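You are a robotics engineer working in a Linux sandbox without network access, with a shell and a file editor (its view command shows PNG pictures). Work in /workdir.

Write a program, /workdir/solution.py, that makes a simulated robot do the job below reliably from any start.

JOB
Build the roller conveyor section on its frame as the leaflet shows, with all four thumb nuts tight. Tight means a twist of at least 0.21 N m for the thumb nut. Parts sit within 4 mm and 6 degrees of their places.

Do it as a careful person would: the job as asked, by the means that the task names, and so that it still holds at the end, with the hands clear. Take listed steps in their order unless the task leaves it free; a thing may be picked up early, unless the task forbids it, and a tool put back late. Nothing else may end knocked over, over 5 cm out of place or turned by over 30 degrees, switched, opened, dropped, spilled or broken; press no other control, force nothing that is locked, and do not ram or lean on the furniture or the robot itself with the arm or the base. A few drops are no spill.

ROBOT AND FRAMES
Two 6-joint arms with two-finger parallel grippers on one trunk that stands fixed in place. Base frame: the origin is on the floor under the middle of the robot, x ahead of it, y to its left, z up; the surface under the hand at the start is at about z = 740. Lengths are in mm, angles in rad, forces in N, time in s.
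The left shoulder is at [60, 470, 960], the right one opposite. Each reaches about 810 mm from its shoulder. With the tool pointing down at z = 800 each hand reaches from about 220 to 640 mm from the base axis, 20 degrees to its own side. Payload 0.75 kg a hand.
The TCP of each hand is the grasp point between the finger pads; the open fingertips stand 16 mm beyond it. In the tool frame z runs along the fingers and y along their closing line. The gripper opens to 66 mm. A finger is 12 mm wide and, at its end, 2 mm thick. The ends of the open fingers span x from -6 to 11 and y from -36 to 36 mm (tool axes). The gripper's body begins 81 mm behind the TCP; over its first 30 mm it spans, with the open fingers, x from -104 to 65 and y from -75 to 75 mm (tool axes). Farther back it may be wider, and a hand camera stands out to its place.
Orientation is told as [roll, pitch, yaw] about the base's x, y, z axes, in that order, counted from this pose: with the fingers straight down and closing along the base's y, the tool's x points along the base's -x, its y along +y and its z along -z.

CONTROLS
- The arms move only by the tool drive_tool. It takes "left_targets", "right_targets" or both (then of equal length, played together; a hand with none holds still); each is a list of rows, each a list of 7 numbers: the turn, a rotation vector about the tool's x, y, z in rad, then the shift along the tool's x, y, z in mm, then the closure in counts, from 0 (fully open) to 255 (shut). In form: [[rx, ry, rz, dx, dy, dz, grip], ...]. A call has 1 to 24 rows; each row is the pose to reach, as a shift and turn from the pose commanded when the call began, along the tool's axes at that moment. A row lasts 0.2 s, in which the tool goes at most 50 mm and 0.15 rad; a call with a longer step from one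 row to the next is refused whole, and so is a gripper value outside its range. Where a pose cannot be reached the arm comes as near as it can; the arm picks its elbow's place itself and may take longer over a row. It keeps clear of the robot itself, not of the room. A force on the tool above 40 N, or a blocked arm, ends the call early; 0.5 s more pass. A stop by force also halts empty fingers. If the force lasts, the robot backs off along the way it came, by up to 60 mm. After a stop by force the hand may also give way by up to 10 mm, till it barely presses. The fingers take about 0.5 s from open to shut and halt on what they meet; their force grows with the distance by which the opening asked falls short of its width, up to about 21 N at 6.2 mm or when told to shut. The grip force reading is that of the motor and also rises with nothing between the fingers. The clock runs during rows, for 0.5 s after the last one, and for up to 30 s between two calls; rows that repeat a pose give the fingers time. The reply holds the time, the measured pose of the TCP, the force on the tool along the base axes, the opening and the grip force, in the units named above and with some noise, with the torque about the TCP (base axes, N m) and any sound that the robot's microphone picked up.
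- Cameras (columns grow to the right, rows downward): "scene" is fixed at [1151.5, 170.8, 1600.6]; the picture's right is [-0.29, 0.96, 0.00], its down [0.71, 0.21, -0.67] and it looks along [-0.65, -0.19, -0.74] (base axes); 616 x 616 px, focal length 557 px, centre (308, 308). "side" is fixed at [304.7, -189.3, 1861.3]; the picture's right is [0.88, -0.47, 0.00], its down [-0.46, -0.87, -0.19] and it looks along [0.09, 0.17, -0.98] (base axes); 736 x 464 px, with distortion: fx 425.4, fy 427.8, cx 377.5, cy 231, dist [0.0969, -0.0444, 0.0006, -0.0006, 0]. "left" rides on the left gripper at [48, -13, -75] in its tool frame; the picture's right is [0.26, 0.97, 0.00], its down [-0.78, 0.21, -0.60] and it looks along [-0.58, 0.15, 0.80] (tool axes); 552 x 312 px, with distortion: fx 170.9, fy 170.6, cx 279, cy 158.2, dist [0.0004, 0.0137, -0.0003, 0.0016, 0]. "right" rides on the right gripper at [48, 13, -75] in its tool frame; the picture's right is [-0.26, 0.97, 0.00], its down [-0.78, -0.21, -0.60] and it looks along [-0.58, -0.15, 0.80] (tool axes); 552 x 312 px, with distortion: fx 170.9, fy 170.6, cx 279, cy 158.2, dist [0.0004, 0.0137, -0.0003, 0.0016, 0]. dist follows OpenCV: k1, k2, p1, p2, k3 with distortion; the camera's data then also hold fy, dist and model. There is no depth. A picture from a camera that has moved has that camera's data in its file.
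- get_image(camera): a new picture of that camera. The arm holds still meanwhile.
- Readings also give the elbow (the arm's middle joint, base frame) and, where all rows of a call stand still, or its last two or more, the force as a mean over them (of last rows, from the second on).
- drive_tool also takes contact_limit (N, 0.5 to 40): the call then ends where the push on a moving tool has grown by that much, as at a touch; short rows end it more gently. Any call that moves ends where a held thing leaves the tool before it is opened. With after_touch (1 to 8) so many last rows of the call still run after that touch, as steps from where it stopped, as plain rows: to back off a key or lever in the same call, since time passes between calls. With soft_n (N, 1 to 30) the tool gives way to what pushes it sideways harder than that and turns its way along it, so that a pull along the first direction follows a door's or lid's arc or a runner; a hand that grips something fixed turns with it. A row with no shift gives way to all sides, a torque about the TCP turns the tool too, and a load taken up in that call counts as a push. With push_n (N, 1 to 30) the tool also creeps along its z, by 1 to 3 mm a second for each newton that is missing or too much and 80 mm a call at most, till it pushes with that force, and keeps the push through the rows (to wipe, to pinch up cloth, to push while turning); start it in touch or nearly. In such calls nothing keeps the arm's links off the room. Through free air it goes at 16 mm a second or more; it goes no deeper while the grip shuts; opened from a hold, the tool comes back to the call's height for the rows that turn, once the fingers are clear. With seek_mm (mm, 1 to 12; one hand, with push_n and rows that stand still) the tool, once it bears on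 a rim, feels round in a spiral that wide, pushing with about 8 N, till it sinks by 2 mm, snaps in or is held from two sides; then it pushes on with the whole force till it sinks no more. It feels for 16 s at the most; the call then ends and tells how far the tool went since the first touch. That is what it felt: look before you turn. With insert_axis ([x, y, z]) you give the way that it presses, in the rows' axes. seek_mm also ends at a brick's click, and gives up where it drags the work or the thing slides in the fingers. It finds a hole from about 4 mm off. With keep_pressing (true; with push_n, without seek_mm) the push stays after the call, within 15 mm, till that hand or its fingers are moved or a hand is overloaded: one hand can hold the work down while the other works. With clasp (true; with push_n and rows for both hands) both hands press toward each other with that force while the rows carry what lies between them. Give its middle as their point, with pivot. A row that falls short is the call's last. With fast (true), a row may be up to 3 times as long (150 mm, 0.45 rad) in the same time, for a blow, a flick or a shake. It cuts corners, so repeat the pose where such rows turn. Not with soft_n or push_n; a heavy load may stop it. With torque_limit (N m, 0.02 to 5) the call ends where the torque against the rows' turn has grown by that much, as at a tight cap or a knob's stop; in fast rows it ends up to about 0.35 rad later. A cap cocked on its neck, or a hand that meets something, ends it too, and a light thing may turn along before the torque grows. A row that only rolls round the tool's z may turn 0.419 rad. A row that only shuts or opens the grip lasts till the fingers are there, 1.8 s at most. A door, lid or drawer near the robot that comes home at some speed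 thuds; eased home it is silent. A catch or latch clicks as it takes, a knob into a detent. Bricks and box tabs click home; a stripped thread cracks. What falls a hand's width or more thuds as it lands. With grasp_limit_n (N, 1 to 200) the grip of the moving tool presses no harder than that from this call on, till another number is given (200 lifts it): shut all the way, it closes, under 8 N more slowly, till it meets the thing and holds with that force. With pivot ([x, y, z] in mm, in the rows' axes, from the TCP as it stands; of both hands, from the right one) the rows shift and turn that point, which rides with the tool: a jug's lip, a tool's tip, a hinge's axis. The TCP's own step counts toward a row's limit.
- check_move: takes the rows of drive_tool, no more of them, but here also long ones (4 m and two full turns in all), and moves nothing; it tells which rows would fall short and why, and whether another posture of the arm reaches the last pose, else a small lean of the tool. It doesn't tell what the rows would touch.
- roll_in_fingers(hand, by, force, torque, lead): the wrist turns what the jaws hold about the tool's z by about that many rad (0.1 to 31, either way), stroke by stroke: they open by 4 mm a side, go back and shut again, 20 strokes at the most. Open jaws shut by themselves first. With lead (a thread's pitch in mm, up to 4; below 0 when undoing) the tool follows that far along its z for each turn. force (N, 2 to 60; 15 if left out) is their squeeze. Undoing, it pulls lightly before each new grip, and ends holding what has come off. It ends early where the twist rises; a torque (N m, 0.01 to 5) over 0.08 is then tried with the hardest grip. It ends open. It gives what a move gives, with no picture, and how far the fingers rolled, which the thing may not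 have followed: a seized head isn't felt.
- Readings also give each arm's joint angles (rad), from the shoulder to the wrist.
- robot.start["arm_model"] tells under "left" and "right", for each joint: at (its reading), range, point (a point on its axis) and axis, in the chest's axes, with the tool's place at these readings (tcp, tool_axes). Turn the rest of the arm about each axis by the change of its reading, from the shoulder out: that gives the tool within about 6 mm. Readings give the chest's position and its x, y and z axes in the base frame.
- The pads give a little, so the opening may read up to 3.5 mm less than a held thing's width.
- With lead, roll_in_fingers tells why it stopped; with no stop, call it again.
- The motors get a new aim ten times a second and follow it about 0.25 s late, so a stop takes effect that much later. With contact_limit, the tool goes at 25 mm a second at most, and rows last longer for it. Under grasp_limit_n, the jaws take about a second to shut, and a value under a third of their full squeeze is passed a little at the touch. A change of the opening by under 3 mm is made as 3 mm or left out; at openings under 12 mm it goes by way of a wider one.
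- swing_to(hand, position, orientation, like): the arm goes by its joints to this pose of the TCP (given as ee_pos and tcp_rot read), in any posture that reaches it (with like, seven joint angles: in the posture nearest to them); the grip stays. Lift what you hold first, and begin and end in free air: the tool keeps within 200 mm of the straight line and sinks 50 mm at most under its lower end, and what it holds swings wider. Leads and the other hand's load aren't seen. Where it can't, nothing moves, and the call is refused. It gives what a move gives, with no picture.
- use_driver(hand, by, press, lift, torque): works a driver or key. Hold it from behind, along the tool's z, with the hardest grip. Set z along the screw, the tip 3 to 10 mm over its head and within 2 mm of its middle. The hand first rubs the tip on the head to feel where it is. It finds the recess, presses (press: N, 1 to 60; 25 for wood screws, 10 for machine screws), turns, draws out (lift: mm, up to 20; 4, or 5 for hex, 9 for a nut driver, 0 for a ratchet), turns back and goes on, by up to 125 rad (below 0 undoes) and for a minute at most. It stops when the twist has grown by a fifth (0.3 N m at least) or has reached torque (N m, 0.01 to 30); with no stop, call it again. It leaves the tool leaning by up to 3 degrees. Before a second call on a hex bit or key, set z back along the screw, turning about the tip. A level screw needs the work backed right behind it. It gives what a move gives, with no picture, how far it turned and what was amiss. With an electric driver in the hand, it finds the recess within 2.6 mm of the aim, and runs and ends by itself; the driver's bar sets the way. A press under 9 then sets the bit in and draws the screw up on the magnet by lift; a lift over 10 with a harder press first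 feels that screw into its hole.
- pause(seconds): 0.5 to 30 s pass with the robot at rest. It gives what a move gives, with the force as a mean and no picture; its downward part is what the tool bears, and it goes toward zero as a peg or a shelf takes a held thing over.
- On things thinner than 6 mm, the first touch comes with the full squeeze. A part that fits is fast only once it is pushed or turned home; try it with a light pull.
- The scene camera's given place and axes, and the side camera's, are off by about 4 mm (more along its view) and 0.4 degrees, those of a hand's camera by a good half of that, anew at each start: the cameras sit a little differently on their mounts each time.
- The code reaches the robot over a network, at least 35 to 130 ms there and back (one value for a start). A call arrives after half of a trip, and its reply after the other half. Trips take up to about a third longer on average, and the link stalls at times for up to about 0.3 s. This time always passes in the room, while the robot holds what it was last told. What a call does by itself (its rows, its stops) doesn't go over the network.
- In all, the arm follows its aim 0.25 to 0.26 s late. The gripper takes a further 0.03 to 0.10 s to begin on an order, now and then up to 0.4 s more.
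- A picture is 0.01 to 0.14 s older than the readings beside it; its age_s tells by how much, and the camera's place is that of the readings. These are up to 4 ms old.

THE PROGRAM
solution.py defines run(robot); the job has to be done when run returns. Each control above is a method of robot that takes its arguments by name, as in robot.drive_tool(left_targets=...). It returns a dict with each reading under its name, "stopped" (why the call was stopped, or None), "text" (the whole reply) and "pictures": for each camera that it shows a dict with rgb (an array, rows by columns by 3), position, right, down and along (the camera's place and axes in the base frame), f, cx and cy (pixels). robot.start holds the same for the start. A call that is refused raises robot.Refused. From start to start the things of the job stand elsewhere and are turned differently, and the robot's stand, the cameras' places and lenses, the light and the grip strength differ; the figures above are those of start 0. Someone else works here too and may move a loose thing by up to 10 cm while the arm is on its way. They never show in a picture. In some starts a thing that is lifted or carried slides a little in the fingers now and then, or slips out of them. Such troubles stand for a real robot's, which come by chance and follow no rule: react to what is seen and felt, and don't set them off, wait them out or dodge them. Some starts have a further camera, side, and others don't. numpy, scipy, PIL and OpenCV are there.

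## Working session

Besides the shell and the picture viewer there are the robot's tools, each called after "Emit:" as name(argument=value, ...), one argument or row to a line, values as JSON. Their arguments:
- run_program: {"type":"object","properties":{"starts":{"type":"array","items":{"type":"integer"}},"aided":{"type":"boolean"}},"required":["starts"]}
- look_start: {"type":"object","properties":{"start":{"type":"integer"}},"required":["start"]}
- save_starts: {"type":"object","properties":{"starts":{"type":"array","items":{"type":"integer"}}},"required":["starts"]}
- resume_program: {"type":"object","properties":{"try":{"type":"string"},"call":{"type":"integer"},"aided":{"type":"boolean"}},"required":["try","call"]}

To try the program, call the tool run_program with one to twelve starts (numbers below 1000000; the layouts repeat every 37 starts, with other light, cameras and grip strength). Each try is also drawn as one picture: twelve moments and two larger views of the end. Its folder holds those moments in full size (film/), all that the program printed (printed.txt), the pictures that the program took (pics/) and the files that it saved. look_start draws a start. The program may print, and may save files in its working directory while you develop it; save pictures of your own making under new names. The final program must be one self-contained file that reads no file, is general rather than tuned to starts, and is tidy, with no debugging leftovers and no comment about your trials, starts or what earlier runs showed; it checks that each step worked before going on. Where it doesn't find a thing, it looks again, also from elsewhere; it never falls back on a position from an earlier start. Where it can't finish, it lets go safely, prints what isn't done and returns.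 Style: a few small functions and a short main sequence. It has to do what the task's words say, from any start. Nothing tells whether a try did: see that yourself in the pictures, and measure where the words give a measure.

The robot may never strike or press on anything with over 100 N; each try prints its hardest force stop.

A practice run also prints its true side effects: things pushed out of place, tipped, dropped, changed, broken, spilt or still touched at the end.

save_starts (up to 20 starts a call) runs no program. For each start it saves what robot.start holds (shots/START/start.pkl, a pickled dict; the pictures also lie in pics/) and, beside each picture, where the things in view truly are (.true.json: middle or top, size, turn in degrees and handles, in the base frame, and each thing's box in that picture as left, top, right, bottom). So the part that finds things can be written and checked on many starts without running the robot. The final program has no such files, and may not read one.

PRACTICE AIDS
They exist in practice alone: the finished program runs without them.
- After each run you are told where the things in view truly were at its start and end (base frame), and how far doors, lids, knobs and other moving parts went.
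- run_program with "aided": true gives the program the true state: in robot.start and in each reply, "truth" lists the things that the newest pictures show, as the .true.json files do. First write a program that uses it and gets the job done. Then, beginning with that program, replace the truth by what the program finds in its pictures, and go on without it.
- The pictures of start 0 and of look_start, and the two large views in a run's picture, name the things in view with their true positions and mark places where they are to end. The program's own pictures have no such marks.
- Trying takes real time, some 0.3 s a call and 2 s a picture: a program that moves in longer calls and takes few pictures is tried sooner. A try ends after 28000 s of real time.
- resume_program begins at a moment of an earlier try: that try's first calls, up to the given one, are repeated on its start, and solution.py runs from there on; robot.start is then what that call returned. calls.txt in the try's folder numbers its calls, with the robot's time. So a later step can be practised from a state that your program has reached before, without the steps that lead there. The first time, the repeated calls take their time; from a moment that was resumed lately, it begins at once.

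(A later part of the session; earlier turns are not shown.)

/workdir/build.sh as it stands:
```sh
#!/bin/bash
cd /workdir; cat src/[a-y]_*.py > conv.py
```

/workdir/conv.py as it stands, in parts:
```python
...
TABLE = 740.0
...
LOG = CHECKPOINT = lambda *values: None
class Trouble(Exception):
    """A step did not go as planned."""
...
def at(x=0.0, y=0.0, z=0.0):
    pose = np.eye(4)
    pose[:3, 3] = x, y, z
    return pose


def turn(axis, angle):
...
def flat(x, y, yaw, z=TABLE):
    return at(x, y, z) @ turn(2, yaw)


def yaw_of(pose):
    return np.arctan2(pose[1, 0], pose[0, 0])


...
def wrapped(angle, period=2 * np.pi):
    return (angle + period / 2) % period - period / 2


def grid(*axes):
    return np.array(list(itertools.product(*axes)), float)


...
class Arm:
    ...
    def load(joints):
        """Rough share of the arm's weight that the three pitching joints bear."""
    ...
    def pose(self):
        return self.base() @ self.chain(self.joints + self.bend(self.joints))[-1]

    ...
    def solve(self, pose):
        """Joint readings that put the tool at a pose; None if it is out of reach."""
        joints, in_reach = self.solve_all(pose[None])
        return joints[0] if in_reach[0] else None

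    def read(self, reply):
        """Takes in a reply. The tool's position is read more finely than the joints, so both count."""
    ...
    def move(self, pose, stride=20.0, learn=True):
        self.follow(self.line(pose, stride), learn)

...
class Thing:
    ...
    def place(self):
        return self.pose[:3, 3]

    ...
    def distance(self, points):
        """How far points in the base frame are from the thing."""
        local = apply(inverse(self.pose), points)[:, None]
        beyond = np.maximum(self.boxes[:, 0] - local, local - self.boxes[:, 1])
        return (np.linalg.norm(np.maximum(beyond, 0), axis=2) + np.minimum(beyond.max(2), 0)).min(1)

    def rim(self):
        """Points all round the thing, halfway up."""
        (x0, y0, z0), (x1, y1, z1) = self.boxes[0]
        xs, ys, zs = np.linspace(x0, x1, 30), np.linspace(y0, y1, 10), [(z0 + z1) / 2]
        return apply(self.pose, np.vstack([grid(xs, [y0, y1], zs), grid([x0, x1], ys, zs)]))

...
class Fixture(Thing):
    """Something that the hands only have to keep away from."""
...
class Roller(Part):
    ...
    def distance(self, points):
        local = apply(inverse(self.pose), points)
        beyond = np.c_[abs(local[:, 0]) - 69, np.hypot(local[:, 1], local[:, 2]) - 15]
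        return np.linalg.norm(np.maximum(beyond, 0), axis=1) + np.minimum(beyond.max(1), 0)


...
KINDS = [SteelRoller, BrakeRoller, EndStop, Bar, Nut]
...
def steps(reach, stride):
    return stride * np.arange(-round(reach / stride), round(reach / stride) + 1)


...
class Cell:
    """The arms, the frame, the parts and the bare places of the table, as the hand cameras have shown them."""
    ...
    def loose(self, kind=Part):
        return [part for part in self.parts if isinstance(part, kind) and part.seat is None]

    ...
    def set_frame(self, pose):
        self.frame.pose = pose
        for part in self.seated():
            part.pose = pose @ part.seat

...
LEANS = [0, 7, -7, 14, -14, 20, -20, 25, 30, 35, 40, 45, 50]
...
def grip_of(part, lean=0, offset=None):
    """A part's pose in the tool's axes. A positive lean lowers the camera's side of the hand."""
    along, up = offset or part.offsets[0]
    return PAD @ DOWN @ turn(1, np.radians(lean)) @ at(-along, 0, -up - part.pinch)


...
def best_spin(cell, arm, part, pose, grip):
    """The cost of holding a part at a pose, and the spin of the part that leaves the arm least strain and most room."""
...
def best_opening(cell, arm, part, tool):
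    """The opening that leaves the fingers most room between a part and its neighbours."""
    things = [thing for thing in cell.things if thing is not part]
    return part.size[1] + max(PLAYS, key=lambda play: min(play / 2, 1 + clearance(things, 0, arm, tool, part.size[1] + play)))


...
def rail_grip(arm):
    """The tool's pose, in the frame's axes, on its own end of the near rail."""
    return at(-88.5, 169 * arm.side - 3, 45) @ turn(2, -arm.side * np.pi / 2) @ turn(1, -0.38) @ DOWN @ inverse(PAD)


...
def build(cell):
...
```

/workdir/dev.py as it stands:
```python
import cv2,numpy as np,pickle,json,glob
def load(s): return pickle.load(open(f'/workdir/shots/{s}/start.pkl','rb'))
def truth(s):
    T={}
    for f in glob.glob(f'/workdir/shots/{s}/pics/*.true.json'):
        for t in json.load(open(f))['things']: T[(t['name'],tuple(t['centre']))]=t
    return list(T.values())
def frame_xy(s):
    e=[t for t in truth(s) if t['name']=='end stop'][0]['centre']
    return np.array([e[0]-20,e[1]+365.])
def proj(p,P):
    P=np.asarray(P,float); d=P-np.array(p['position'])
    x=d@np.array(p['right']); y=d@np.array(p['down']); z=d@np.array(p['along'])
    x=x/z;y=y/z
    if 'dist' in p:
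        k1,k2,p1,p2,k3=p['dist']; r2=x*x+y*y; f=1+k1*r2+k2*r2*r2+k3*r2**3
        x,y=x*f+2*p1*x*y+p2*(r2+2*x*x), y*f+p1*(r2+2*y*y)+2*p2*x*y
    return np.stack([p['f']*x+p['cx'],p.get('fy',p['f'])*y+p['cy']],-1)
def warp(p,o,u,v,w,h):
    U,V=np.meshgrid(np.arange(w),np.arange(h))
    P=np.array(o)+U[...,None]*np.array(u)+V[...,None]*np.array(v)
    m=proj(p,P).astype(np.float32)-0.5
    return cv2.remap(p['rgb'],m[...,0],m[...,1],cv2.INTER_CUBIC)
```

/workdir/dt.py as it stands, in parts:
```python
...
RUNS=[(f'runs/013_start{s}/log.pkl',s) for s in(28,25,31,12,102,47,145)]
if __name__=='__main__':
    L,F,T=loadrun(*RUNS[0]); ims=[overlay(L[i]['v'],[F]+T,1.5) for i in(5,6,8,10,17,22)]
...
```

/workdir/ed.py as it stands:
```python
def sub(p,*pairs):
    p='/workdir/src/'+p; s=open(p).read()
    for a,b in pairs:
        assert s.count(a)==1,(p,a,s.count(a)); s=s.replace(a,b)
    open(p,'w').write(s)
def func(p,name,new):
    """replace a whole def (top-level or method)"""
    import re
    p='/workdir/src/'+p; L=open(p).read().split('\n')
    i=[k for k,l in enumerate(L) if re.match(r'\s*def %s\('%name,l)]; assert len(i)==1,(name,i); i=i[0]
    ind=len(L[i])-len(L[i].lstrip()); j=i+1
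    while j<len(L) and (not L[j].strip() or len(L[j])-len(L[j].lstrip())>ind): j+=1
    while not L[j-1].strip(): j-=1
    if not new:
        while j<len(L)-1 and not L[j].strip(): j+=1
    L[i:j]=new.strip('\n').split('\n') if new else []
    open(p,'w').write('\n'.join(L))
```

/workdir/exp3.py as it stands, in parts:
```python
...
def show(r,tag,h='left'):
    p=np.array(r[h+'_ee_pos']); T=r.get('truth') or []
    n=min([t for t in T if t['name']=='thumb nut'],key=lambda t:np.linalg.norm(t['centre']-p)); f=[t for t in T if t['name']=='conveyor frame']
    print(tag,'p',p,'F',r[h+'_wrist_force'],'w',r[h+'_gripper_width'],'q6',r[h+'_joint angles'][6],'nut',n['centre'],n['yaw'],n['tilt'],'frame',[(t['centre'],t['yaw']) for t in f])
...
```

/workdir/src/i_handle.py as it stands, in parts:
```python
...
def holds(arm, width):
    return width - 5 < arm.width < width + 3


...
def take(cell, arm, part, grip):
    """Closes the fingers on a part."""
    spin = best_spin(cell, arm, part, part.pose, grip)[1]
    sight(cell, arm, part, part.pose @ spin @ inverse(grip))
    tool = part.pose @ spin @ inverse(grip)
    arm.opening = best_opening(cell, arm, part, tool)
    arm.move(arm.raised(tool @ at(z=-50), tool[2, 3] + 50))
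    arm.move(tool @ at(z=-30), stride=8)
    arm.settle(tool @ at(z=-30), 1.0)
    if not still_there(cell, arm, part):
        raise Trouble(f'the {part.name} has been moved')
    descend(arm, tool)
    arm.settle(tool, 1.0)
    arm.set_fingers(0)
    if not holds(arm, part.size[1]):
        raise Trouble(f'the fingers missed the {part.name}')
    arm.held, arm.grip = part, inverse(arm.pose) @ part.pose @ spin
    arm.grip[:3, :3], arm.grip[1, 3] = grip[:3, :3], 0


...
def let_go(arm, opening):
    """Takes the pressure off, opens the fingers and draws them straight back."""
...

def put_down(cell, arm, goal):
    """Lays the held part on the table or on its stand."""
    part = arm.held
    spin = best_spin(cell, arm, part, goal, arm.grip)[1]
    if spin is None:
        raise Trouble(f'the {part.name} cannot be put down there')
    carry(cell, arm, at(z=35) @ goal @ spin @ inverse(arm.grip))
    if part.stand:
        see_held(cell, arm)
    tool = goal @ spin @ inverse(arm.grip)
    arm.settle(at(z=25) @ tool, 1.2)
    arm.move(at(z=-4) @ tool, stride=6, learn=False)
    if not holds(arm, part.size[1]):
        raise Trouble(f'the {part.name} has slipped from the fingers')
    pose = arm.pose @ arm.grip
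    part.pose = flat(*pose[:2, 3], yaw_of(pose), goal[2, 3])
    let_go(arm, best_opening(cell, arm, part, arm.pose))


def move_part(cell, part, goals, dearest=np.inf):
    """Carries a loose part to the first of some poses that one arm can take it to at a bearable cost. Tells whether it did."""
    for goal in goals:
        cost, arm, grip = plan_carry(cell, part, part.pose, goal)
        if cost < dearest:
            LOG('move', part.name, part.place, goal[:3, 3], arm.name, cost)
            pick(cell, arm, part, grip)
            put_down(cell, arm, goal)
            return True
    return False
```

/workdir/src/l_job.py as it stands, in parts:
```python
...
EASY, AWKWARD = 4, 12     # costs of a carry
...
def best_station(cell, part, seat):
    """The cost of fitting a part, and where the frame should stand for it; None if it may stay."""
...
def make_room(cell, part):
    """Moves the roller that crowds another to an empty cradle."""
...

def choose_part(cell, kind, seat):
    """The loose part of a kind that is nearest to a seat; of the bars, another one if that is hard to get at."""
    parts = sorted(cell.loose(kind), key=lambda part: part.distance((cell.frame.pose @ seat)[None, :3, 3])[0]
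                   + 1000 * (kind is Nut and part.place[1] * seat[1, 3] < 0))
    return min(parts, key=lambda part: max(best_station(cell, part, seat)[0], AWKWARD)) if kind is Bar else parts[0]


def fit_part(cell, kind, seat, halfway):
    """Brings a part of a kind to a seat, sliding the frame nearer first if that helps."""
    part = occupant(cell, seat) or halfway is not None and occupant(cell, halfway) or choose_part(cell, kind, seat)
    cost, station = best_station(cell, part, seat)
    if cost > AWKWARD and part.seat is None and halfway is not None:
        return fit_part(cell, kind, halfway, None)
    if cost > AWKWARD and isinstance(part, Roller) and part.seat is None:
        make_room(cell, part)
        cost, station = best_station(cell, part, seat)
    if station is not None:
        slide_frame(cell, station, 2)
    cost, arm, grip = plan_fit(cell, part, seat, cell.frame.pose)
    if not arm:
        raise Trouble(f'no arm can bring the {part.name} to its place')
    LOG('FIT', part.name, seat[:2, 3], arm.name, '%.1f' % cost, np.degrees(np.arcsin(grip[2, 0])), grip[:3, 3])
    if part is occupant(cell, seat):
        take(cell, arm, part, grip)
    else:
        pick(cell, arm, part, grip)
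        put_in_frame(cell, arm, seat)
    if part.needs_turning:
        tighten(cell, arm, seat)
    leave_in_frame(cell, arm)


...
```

```bash
cd /workdir; cat > dry.py <<'P'
import sys,pickle,time,conv,numpy as np
from dev import truth,load
from conv import *
class R: pass
def dry(s):
    r=R(); r.start=load(s%1000); cell=Cell(r); T=truth(s%1000); out=[]; rng=np.random.default_rng(s)
    for t in T:
        c=t['centre']
        if t['name']=='conveyor frame': cell.frame.pose=flat(c[0],c[1],np.radians(t['yaw']+90))
        for k in KINDS:
            if k.name==t['name']: cell.parts.append(k(flat(c[0],c[1],np.radians(t['yaw']+(90 if k in(SteelRoller,BrakeRoller,EndStop) else 0)),TABLE+k.rest)))
    assert len(cell.parts)==13,[p.name for p in cell.parts]
    cell.frame.pose=flat(*cell.frame.place[:2],wrapped(yaw_of(cell.frame.pose),np.pi))
    cell.home=cell.frame.pose.copy(); f=cell.home[:3,3]
    cell.leaflet.pose=cell.home@at(175)
    cell.cradles=[p.pose for p in cell.loose(Roller)]
    cell.stands=[Fixture(flat(*p.place[:2],yaw_of(p.pose),TABLE+p.stand[2]/2),p.stand) for p in cell.parts if p.stand]; cell.fixtures+=cell.stands
    C=cell.CHART; cell.bare=(C[:,0]>f[0]-250)&(abs(C[:,1]-f[1])<600)&(C[:,0]<f[0]+160)&(np.min([t.distance(C+[0,0,8]) for t in cell.things],0)>3)&~((abs(C[:,0]-f[0])<110)&(abs(C[:,1]-f[1])<175))
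    if s>=1000:   # someone moves a loose bar or nut
        p=rng.choice([p for p in cell.parts if isinstance(p,Bar)]); old=p.pose
        for _ in range(200):
            a=rng.uniform(0,7); d=rng.uniform(30,100); p.pose=at(d*np.cos(a),d*np.sin(a))@old@turn(2,rng.uniform(-.3,.3))
            if min(t.distance(p.rim()).min() for t in cell.things if t is not p)>10 and p.rim()[:,0].min()>f[0]-250 and Fixture(cell.home,(210,340,96)).distance(p.rim()).min()>10: break
        else: p.pose=old
    def log(tag,*a):
        if tag=='FIT': out.append('%s%s:%s'%(a[0][0] if a[0][:2]!='gu' else 'G',a[2][0].upper(),a[3]))
        if tag=='move': out.append('(%s%s %.0f)'%(a[0][0],a[3][0].upper(),a[4]))
    def pick(cell,arm,part,grip): arm.held=part; part.seat=None
    def put_down(cell,arm,goal): arm.held.pose=goal; arm.held=None
    def put(cell,arm,seat): arm.held.seat=seat; arm.held.needs_turning=False; arm.held=None; cell.set_frame(cell.frame.pose)
    def slide(cell,goal,within):
        ok=all(a.solve(p@rail_grip(a)) is not None for a in cell.arms for p in(goal,cell.frame.pose))
        out.append('[%d,%d%s]'%(goal[0,3],goal[1,3],'' if ok else ' !!!')); cell.set_frame(goal)
    conv.LOG,conv.pick,conv.put_down,conv.put_in_frame,conv.slide_frame=log,pick,put_down,put,slide
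    conv.leave_in_frame=lambda *a:0; cell.check_seats=lambda p:True
    for a in cell.arms: a.rise=a.park=int
    t=time.time()
    try: build(cell)
    except Trouble as e: out.append('TROUBLE %s'%e)
    return '%d %s %s %.0fs'%(s,f[:2].astype(int),' '.join(out),time.time()-t)
if __name__=='__main__':
    from multiprocessing import Pool
    for l in Pool(2).imap(dry,[int(x) for x in sys.argv[1:]] or range(37)): print(l,flush=True)
P
OMP_NUM_THREADS=1 OPENBLAS_NUM_THREADS=1 python3 dry.py | sed -E 's/\(t[LR] [0-9]\) //g; s/t[LR]:[0-3]\.[0-9] //g'
```

```text
0 [500  50] [385,84] sL:1.2 sL:1.0 sL:0.8 sL:1.1 bL:2.4 bL:0.9 eR:0.7 [385,0] GR:6.6 GR:17.2 [500,50] 15s
1 [600  50] [432,84] sL:1.9 sL:0.8 sL:0.8 (bL 3) sL:9.8 bL:4.9 bL:1.0 eR:1.7 [432,0] GR:7.3 [432,-90] GR:9.3 [432,42] [600,50] 24s
2 [550 -50] [385,-18] sL:6.2 sL:1.0 sL:0.8 sL:7.3 bL:2.2 bR:0.8 bL:3.0 eR:0.7 GR:6.5 [385,-90] GR:6.2 [385,0] [550,-50] 18s
3 [500  50] [385,84] sL:1.2 sL:1.0 sL:0.8 sL:1.1 bL:2.4 bL:0.9 eR:0.7 GR:9.8 [385,-72] GR:9.6 [385,0] [500,50] 13s
4 [600 -50] [432,-18] sL:9.6 sL:1.5 sL:1.1 (bL 7) sL:15.6 bL:4.9 bR:1.2 bL:4.8 eR:1.2 GR:6.8 [432,-90] GR:19.9 [432,6] [600,-50] 24s
5 [500  50] [385,84] sL:1.2 sL:1.0 sL:0.8 sL:1.1 bL:2.4 bL:0.9 eR:0.7 [385,42] GR:7.9 [385,0] GR:11.2 [500,50] 14s
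6 [500   0] [385,36] sL:2.0 sL:0.9 sL:0.7 sL:1.3 bL:7.9 bL:1.1 eR:0.6 GR:7.2 [385,-48] GR:7.8 [500,0] 17s
7 [550   0] [385,36] sL:2.1 sL:0.8 sL:0.7 sL:4.8 bL:7.7 bL:1.5 eR:0.7 GR:7.4 [385,-90] GR:6.7 [385,0] [550,0] 19s
8 [550 -50] [385,-18] sL:6.2 sL:1.0 sL:0.8 sL:7.3 bL:2.2 bR:0.8 bL:3.0 eR:0.7 GR:6.5 [385,-90] GR:6.2 [385,0] [550,-50] 19s
9 [500   0] [385,36] sL:2.0 sL:0.9 sL:0.7 sL:1.3 bL:7.9 bL:1.1 eR:0.6 GR:7.2 [385,-48] GR:7.8 [500,0] 17s
10 [450 100] sL:1.7 sL:1.0 sL:0.8 sL:1.4 bL:4.5 bL:1.3 eR:1.5 GR:11.4 [385,-72] GR:7.0 [385,0] [450,100] 14s
11 [500  50] [385,84] sL:1.2 sL:1.0 sL:0.8 sL:1.1 bL:2.4 bL:0.9 eR:0.7 GR:9.7 [385,-30] GR:9.0 [500,50] 13s
12 [500  50] [385,84] sL:1.2 sL:1.0 sL:0.8 sL:1.1 bL:2.4 bL:0.9 eR:0.7 GR:9.7 [385,0] GR:15.4 [500,50] 13s
13 [520  20] sL:3.5 sL:12.4 sL:3.3 sL:1.9 (bL 3) sL:10.1 bL:8.8 bR:10.2 bL:9.0 eR:2.0 GR:23.5 TROUBLE no arm can bring the guide bar to its place 46s
14 [550   0] [385,36] sL:2.1 sL:0.8 sL:0.7 sL:4.8 bL:7.7 bL:1.5 eR:0.7 GR:9.3 [385,-90] GR:6.3 [385,0] [550,0] 18s
15 [550 100] [385,72] sL:1.3 sL:1.0 sL:0.8 sL:2.6 bL:3.1 bL:1.1 eR:1.1 GR:10.6 [385,42] GR:13.7 [550,100] 12s
16 [600 100] [432,90] sL:1.7 sL:0.9 sL:0.8 sL:10.1 bL:4.3 bL:2.6 eR:2.6 GR:10.6 [432,-90] GR:9.1 [432,42] [600,100] 16s
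17 [550   0] [385,36] sL:2.1 sL:0.8 sL:0.7 sL:4.8 bL:7.7 bL:1.5 eR:0.7 GR:8.4 [385,-48] GR:7.8 [550,0] 19s
18 [550   0] [385,36] sL:2.1 sL:0.8 sL:0.7 sL:4.8 bL:7.7 bL:1.5 eR:0.7 GR:10.9 [385,-90] GR:6.2 [385,0] [550,0] 19s
19 [550   0] [385,36] sL:2.1 sL:0.8 sL:0.7 sL:4.8 bL:7.7 bL:1.5 eR:0.7 GR:7.2 [385,-90] GR:6.5 [385,0] [550,0] 18s
20 [550   0] [385,36] sL:2.1 sL:0.8 sL:0.7 sL:4.8 bL:7.7 bL:1.5 eR:0.7 GR:7.3 [385,-90] GR:6.2 [385,0] [550,0] 17s
21 [600 -50] [432,-18] sL:9.6 sL:1.5 sL:1.1 (bL 7) sL:15.6 bL:4.9 bR:1.2 bL:4.8 eR:1.2 GR:6.8 [432,-90] GR:10.4 [432,6] [600,-50] 21s
22 [500  50] [385,84] sL:1.2 sL:1.0 sL:0.8 sL:1.1 bL:2.4 bL:0.9 eR:0.7 [385,0] GR:6.6 [385,-90] GR:6.2 [385,0] [500,50] 14s
23 [600 -50] [432,-18] sL:9.6 sL:1.5 sL:1.1 (bL 7) sL:15.6 bL:4.9 bR:1.2 bL:4.8 eR:1.2 GR:6.5 GR:13.2 [432,6] [600,-50] 22s
24 [500  50] [385,84] sL:1.2 sL:1.0 sL:0.8 sL:1.1 bL:2.4 bL:0.9 eR:0.7 [385,42] GR:7.4 [385,-90] GR:6.2 [385,0] [500,50] 12s
25 [550 100] [385,72] sL:1.3 sL:1.0 sL:0.8 sL:2.6 bL:3.1 bL:1.1 eR:1.1 GR:10.2 [385,-90] GR:6.2 [385,0] [550,100] 11s
26 [500   0] [385,36] sL:2.0 sL:0.9 sL:0.7 sL:1.3 bL:7.9 bL:1.1 eR:0.6 GR:7.2 [385,-90] GR:6.2 [385,0] [500,0] 15s
27 [600  50] [432,84] sL:1.9 sL:0.8 sL:0.8 (bL 3) sL:9.8 bL:4.9 bL:1.0 eR:1.7 [432,-24] GR:8.2 [432,-90] GR:9.0 [432,42] [600,50] 20s
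28 [550  50] [385,84] sL:1.2 sL:0.9 sL:0.8 sL:3.2 bL:2.3 bL:1.1 eR:0.9 [385,18] GR:6.8 [385,-90] GR:6.2 [385,0] [550,50] 12s
29 [450 100] sL:1.7 sL:1.0 sL:0.8 sL:1.4 bL:4.5 bL:1.3 eR:1.5 GR:11.1 TROUBLE no arm can bring the guide bar to its place 11s
30 [550 -50] [385,-18] sL:6.2 sL:1.0 sL:0.8 sL:7.3 bL:2.2 bR:0.8 bL:3.0 eR:0.7 GR:6.6 [385,-90] GR:6.2 [385,0] [550,-50] 19s
31 [500 100] sL:3.5 sL:1.1 sL:1.1 sL:1.1 [385,90] bL:2.1 bL:1.0 eR:0.8 GR:9.8 TROUBLE no arm can bring the guide bar to its place 11s
32 [550   0] [385,36] sL:2.1 sL:0.8 sL:0.7 sL:4.8 bL:7.7 bL:1.5 eR:0.7 GR:7.2 [385,-90] GR:6.2 [385,0] [550,0] 17s
33 [550   0] [385,36] sL:2.1 sL:0.8 sL:0.7 sL:4.8 bL:7.7 bL:1.5 eR:0.7 GR:7.2 [385,-90] GR:6.2 [385,0] [550,0] 17s
34 [500   0] [385,36] sL:2.0 sL:0.9 sL:0.7 sL:1.3 bL:7.9 bL:1.1 eR:0.6 GR:7.2 [385,-90] GR:6.7 (tR 11) [385,0] [500,0] 16s
35 [550  50] [385,84] sL:1.2 sL:0.9 sL:0.8 sL:3.2 bL:2.3 bL:1.1 eR:0.9 GR:10.4 [385,-90] GR:6.2 [385,0] [550,50] 12s
36 [550 -50] [385,-18] sL:6.2 sL:1.0 sL:0.8 sL:7.3 bL:2.2 bR:0.8 bL:3.0 eR:0.7 GR:6.5 [385,-90] GR:6.1 [385,0] [550,-50] 17s
```

```bash
cd /workdir; python3 - <<'P'
from ed import *
sub('i_handle.py',("""def move_part(cell, part, goals, dearest=np.inf):""","""def drag(cell, part, shift):
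    \"\"\"Drags a part over the table. As it is not lifted, it may be held far from its middle.\"\"\"
    grips = [grip_of(part, lean, (along, 0)) for along in steps(120, 20) for lean in LEANS if lean <= part.steepest]
    cost, arm, grip = min(((best_spin(cell, arm, part, part.pose, grip)[0] + abs(grip[0, 3]) / 40, arm, grip)
                           for arm in cell.arms for grip in grips), key=lambda way: way[0])
    LOG('drag', part.place, shift[:2, 3], arm.name, cost, np.degrees(np.arcsin(grip[2, 0])), grip[:3, 3])
    if cost == np.inf:
        raise Trouble(f'no hand can get at the {part.name}')
    take(cell, arm, part, grip)
    part.origin = part.pose, None, arm.pose
    arm.move(shift @ at(z=2) @ arm.pose, stride=6, learn=False)
    if not holds(arm, part.size[1]):
        raise Trouble(f'the {part.name} has slipped from the fingers')
    release(cell, arm)


def move_part(cell, part, goals, dearest=np.inf):"""),
("""    pose = arm.pose @ arm.grip
    part.pose = flat(*pose[:2, 3], yaw_of(pose), goal[2, 3])
    let_go(arm, best_opening(cell, arm, part, arm.pose))
""","""    pose = arm.pose @ arm.grip
    part.pose = flat(*pose[:2, 3], yaw_of(pose), goal[2, 3])
    let_go(arm, best_opening(cell, arm, part, arm.pose))
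"""))
# one helper for both
sub('i_handle.py',("""    arm.move(at(z=-4) @ tool, stride=6, learn=False)
    if not holds(arm, part.size[1]):
        raise Trouble(f'the {part.name} has slipped from the fingers')
    pose = arm.pose @ arm.grip
    part.pose = flat(*pose[:2, 3], yaw_of(pose), goal[2, 3])
    let_go(arm, best_opening(cell, arm, part, arm.pose))
""","""    arm.move(at(z=-4) @ tool, stride=6, learn=False)
    leave_on_table(cell, arm)
"""),
("""    if not holds(arm, part.size[1]):
        raise Trouble(f'the {part.name} has slipped from the fingers')
    release(cell, arm)
""","""    leave_on_table(cell, arm)
"""),
("""def put_down(cell, arm, goal):""","""def leave_on_table(cell, arm):
    part, pose = arm.held, arm.pose @ arm.grip
    if not holds(arm, part.size[1]):
        raise Trouble(f'the {part.name} has slipped from the fingers')
    part.pose = flat(*pose[:2, 3], yaw_of(pose), TABLE + part.rest)
    let_go(arm, best_opening(cell, arm, part, arm.pose))


def put_down(cell, arm, goal):"""))
sub('l_job.py',("""    if cost > AWKWARD and part.seat is None and halfway is not None:
        return fit_part(cell, kind, halfway, None)
    if cost > AWKWARD and isinstance(part, Roller) and part.seat is None:
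        make_room(cell, part)
        cost, station = best_station(cell, part, seat)
""","""    if cost > AWKWARD and part.seat is None:
        if halfway is not None:
            return fit_part(cell, kind, halfway, None)
        if isinstance(part, Roller):
            make_room(cell, part)
        elif isinstance(part, Bar):
            drag_clear(cell, part, seat, cost - 6)
        cost, station = best_station(cell, part, seat)
"""),
("""def choose_part(cell, kind, seat):""","""def drag_clear(cell, part, seat, dearest):
    \"\"\"Drags a bar away from the frame if from there it can be fitted at a bearable cost.\"\"\"
    pose, rim, best = part.pose, part.rim(), (dearest, None)
    others = [thing for thing in cell.things if thing is not part]
    margins = [min(thing.distance(rim).min() - 1, 15) for thing in others]
    for shift in grid([-60, 0, 60], np.sign((part.place - cell.frame.place)[1]) * np.array([25, 50, 75]), [0]):
        sweep = np.vstack([rim + share * shift for share in np.linspace(0.2, 1, 5)])
        if part.place[0] + shift[0] > cell.table_edge + 110 and all(
                thing.distance(sweep).min() > margin for thing, margin in zip(others, margins)):
            part.pose = at(*shift) @ pose
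            best = min(best, (best_station(cell, part, seat)[0] + abs(shift).sum() / 60, at(*shift)), key=lambda way: way[0])
    part.pose = pose
    if best[1] is not None:
        drag(cell, part, best[1])


def choose_part(cell, kind, seat):"""))
P
./build.sh; python3 - <<'P'
s=open('/workdir/dry.py').read()
s=s.replace("    def pick(","""        if tag=='drag': out.append('<drag %s %s %.1f lean %.0f at %.0f>'%(a[1],a[2],a[3],a[4],a[5][0])); shift[0]=a[1]
    shift=[0]
    def take(cell,arm,part,grip): arm.held=part; arm.move=lambda *a,**k:0
    def leave(cell,arm): arm.held.pose=at(*shift[0])@arm.held.pose; arm.held=None
    conv.take,conv.leave_on_table=take,leave
    def pick(""")
open('/workdir/dry.py','w').write(s)
P
OMP_NUM_THREADS=1 OPENBLAS_NUM_THREADS=1 python3 dry.py 0 4 5 10 12 15 23 29 31 $(seq 1000 1036) | sed -E 's/\(t[LR] [0-9]\) //g; s/t[LR]:[0-3]\.[0-9] //g; s/[sb][LR]:[0-9.]+ //g'
```

```text
0 [500  50] [385,84] eR:0.7 [385,0] GR:6.6 GR:17.2 [500,50] 16s
4 [600 -50] [432,-18] (bL 7) eR:1.2 GR:6.8 [432,-90] GR:19.9 [432,6] [600,-50] 24s
5 [500  50] [385,84] eR:0.7 [385,42] GR:7.9 [385,0] GR:11.2 [500,50] 14s
10 [450 100] eR:1.5 GR:11.4 [385,-72] GR:7.0 [385,0] [450,100] 13s
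12 [500  50] [385,84] eR:0.7 GR:9.7 [385,0] GR:15.4 [500,50] 14s
15 [550 100] [385,72] eR:1.1 GR:10.6 [385,42] GR:13.7 [550,100] 12s
23 [600 -50] [432,-18] (bL 7) eR:1.2 GR:6.5 GR:13.2 [432,6] [600,-50] 23s
29 [450 100] eR:1.5 GR:11.1 <drag [ 60. -75.] right 3.3 lean 0 at -116> [385,18] GR:19.3 [450,100] 17s
31 [500 100] [385,90] eR:0.8 GR:9.8 <drag [ 60. -75.] right 2.0 lean 0 at 64> [385,42] GR:13.6 (tL 14) [500,100] 16s
1000 [500  50] [385,84] eR:0.7 GR:11.3 [385,-90] GR:6.2 [385,0] [500,50] 13s
1001 [600  50] [432,84] (bL 3) eR:1.7 GR:10.6 [432,-90] GR:9.3 [432,42] [600,50] 24s
1002 [550 -50] [385,-18] eR:0.7 GR:6.5 [385,-90] GR:6.3 [385,0] [550,-50] 19s
1003 [500  50] [385,84] eR:0.7 [385,48] GR:7.8 [385,-72] GR:9.6 [385,0] [500,50] 12s
1004 [600 -50] [432,-18] (bL 7) eR:1.2 GR:6.8 GR:12.8 [432,6] [600,-50] 26s
1005 [500  50] [385,84] eR:0.7 [385,0] GR:7.0 GR:11.2 [500,50] 14s
1006 [500   0] [385,36] eR:0.6 GR:7.2 [385,0] GR:18.3 [500,0] 19s
1007 [550   0] [385,36] eR:0.7 [385,0] GR:9.3 [385,-90] GR:6.7 [385,0] [550,0] 19s
1008 [550 -50] [385,-18] eR:0.7 GR:6.5 [385,-90] GR:6.2 [385,0] [550,-50] 18s
1009 [500   0] [385,36] eR:0.6 GR:7.2 [385,-48] GR:7.9 [500,0] 16s
1010 [450 100] eR:1.5 [385,42] GR:7.5 [385,-72] GR:7.0 [385,0] [450,100] 14s
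1011 [500  50] [385,84] eR:0.7 GR:10.2 [385,-30] GR:9.0 [500,50] 13s
1012 [500  50] [385,84] eR:0.7 GR:9.7 [385,42] GR:16.0 [500,50] 16s
1013 [520  20] (bL 3) eR:2.0 GR:23.5 TROUBLE no arm can bring the guide bar to its place 47s
1014 [550   0] [385,36] eR:0.7 GR:9.3 [385,-90] GR:6.8 [385,0] [550,0] 17s
1015 [550 100] [385,72] eR:1.1 GR:10.6 [385,12] GR:12.7 [550,100] 14s
1016 [600 100] [432,90] eR:2.6 GR:10.6 [432,-90] GR:8.7 [432,42] [600,100] 15s
1017 [550   0] [385,36] eR:0.7 GR:8.4 [385,-90] GR:6.2 [385,0] [550,0] 18s
1018 [550   0] [385,36] eR:0.7 GR:10.9 [385,-90] GR:6.2 [385,0] [550,0] 18s
1019 [550   0] [385,36] eR:0.7 GR:7.2 [385,-90] GR:6.5 [385,0] [550,0] 18s
1020 [550   0] [385,36] eR:0.7 GR:7.3 [385,-90] GR:9.5 [385,0] [550,0] 20s
1021 [600 -50] [432,-18] (bL 7) eR:1.2 GR:6.5 [432,-90] GR:10.4 [432,6] [600,-50] 25s
1022 [500  50] [385,84] eR:0.7 [385,0] GR:7.0 [385,-90] GR:6.2 [385,0] [500,50] 15s
1023 [600 -50] [432,-18] (bL 7) eR:1.2 [432,0] GR:6.6 [432,-48] GR:12.6 [432,6] [600,-50] 21s
1024 [500  50] [385,84] eR:0.7 [385,42] GR:7.4 [385,-90] GR:6.2 [385,0] [500,50] 12s
1025 [550 100] [385,72] eR:1.1 GR:10.2 [385,-90] GR:6.2 [385,0] [550,100] 12s
1026 [500   0] eR:0.9 GR:9.4 [385,-90] GR:6.2 [385,0] [500,0] 17s
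1027 [600  50] [432,84] (bL 3) eR:1.7 [432,-24] GR:8.2 [432,-90] GR:8.6 [432,42] [600,50] 22s
1028 [550  50] [385,84] eR:0.9 [385,0] GR:6.7 [385,-90] GR:6.2 [385,0] [550,50] 15s
1029 [450 100] eR:1.5 GR:11.1 <drag [ 60. -75.] right 3.3 lean 0 at -116> [385,18] GR:19.3 [450,100] 17s
1030 [550 -50] [385,-18] eR:0.7 GR:6.5 [385,-90] GR:6.2 [385,0] [550,-50] 19s
1031 [500 100] [385,90] eR:0.8 GR:9.9 <drag [ 60. -75.] right 2.0 lean 0 at 64> [385,42] GR:13.6 (tL 14) [500,100] 17s
1032 [550   0] [385,36] eR:0.7 GR:7.2 [385,-90] GR:6.2 [385,0] [550,0] 20s
1033 [550   0] [385,36] eR:0.7 GR:7.4 [385,-90] GR:6.2 [385,0] [550,0] 20s
1034 [500   0] [385,36] eR:0.6 GR:7.2 [385,-90] GR:8.0 (tR 11) [385,0] [500,0] 18s
1035 [550  50] [385,84] eR:0.9 GR:10.4 [385,-90] GR:6.2 [385,0] [550,50] 12s
1036 [550 -50] [385,-18] eR:0.7 GR:6.6 [385,-90] GR:6.1 [385,0] [550,-50] 18s
```

```bash
cd /workdir; grep -n "def drag\|def leave_on_table\|def choose_part" src/*.py; grep -n FREE= exp1.py; cat solution.py | head -5; python3 - <<'P'
from ed import *
sub('l_job.py',("grid([-60, 0, 60], np.sign((part.place - cell.frame.place)[1]) * np.array([25, 50, 75]), [0])","grid([-50, 0, 50, 100], np.sign((part.place - cell.frame.place)[1]) * np.array([30, 60, 90, 125]), [0])"))
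P
./build.sh; python3 -c "
from dev import *
print([(t['name'],t['centre']) for t in truth(13) if 'frame' in t['name'] or 'bar' in t['name']])"; OMP_NUM_THREADS=1 OPENBLAS_NUM_THREADS=1 python3 dry.py 0 4 12 15 29 31 1006 1012 | sed -E 's/\(t[LR] [0-9]\) //g; s/t[LR]:[0-3]\.[0-9] //g; s/[sb][LR]:[0-9.]+ //g'
```

```text
src/i_handle.py:123:def leave_on_table(cell, arm):
src/i_handle.py:146:def drag(cell, part, shift):
src/l_job.py:85:def drag_clear(cell, part, seat, dearest):
src/l_job.py:101:def choose_part(cell, kind, seat):
2:RESUME=None; FREE=False
import sys
sys.path.insert(0,'/workdir')
from exp1 import run
[('guide bar', [614.0, -166.0, 748.0]), ('guide bar', [730.0, -242.0, 748.0])]
0 [500  50] [385,84] eR:0.7 [385,0] GR:6.6 GR:17.2 [500,50] 17s
4 [600 -50] [432,-18] (bL 7) eR:1.2 GR:6.8 [432,-90] GR:19.9 [432,6] [600,-50] 23s
12 [500  50] [385,84] eR:0.7 GR:9.7 [385,0] GR:15.4 [500,50] 14s
15 [550 100] [385,72] eR:1.1 GR:10.6 [385,42] GR:13.7 [550,100] 12s
29 [450 100] eR:1.5 GR:11.1 <drag [100. -90.] right 3.3 lean 0 at -116> [385,0] GR:11.8 [450,100] 21s
31 [500 100] [385,90] eR:0.8 GR:9.8 <drag [100. -60.] right 2.0 lean 0 at 64> [385,6] GR:13.1 (tL 14) [500,100] 17s
1006 [500   0] [385,36] eR:0.6 GR:7.2 [385,0] GR:18.3 [500,0] 17s
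1012 [500  50] [385,84] eR:0.7 GR:9.7 <drag [ 50. -30.] right 0.4 lean 0 at 4> [385,-48] GR:8.3 [500,50] 16s
```

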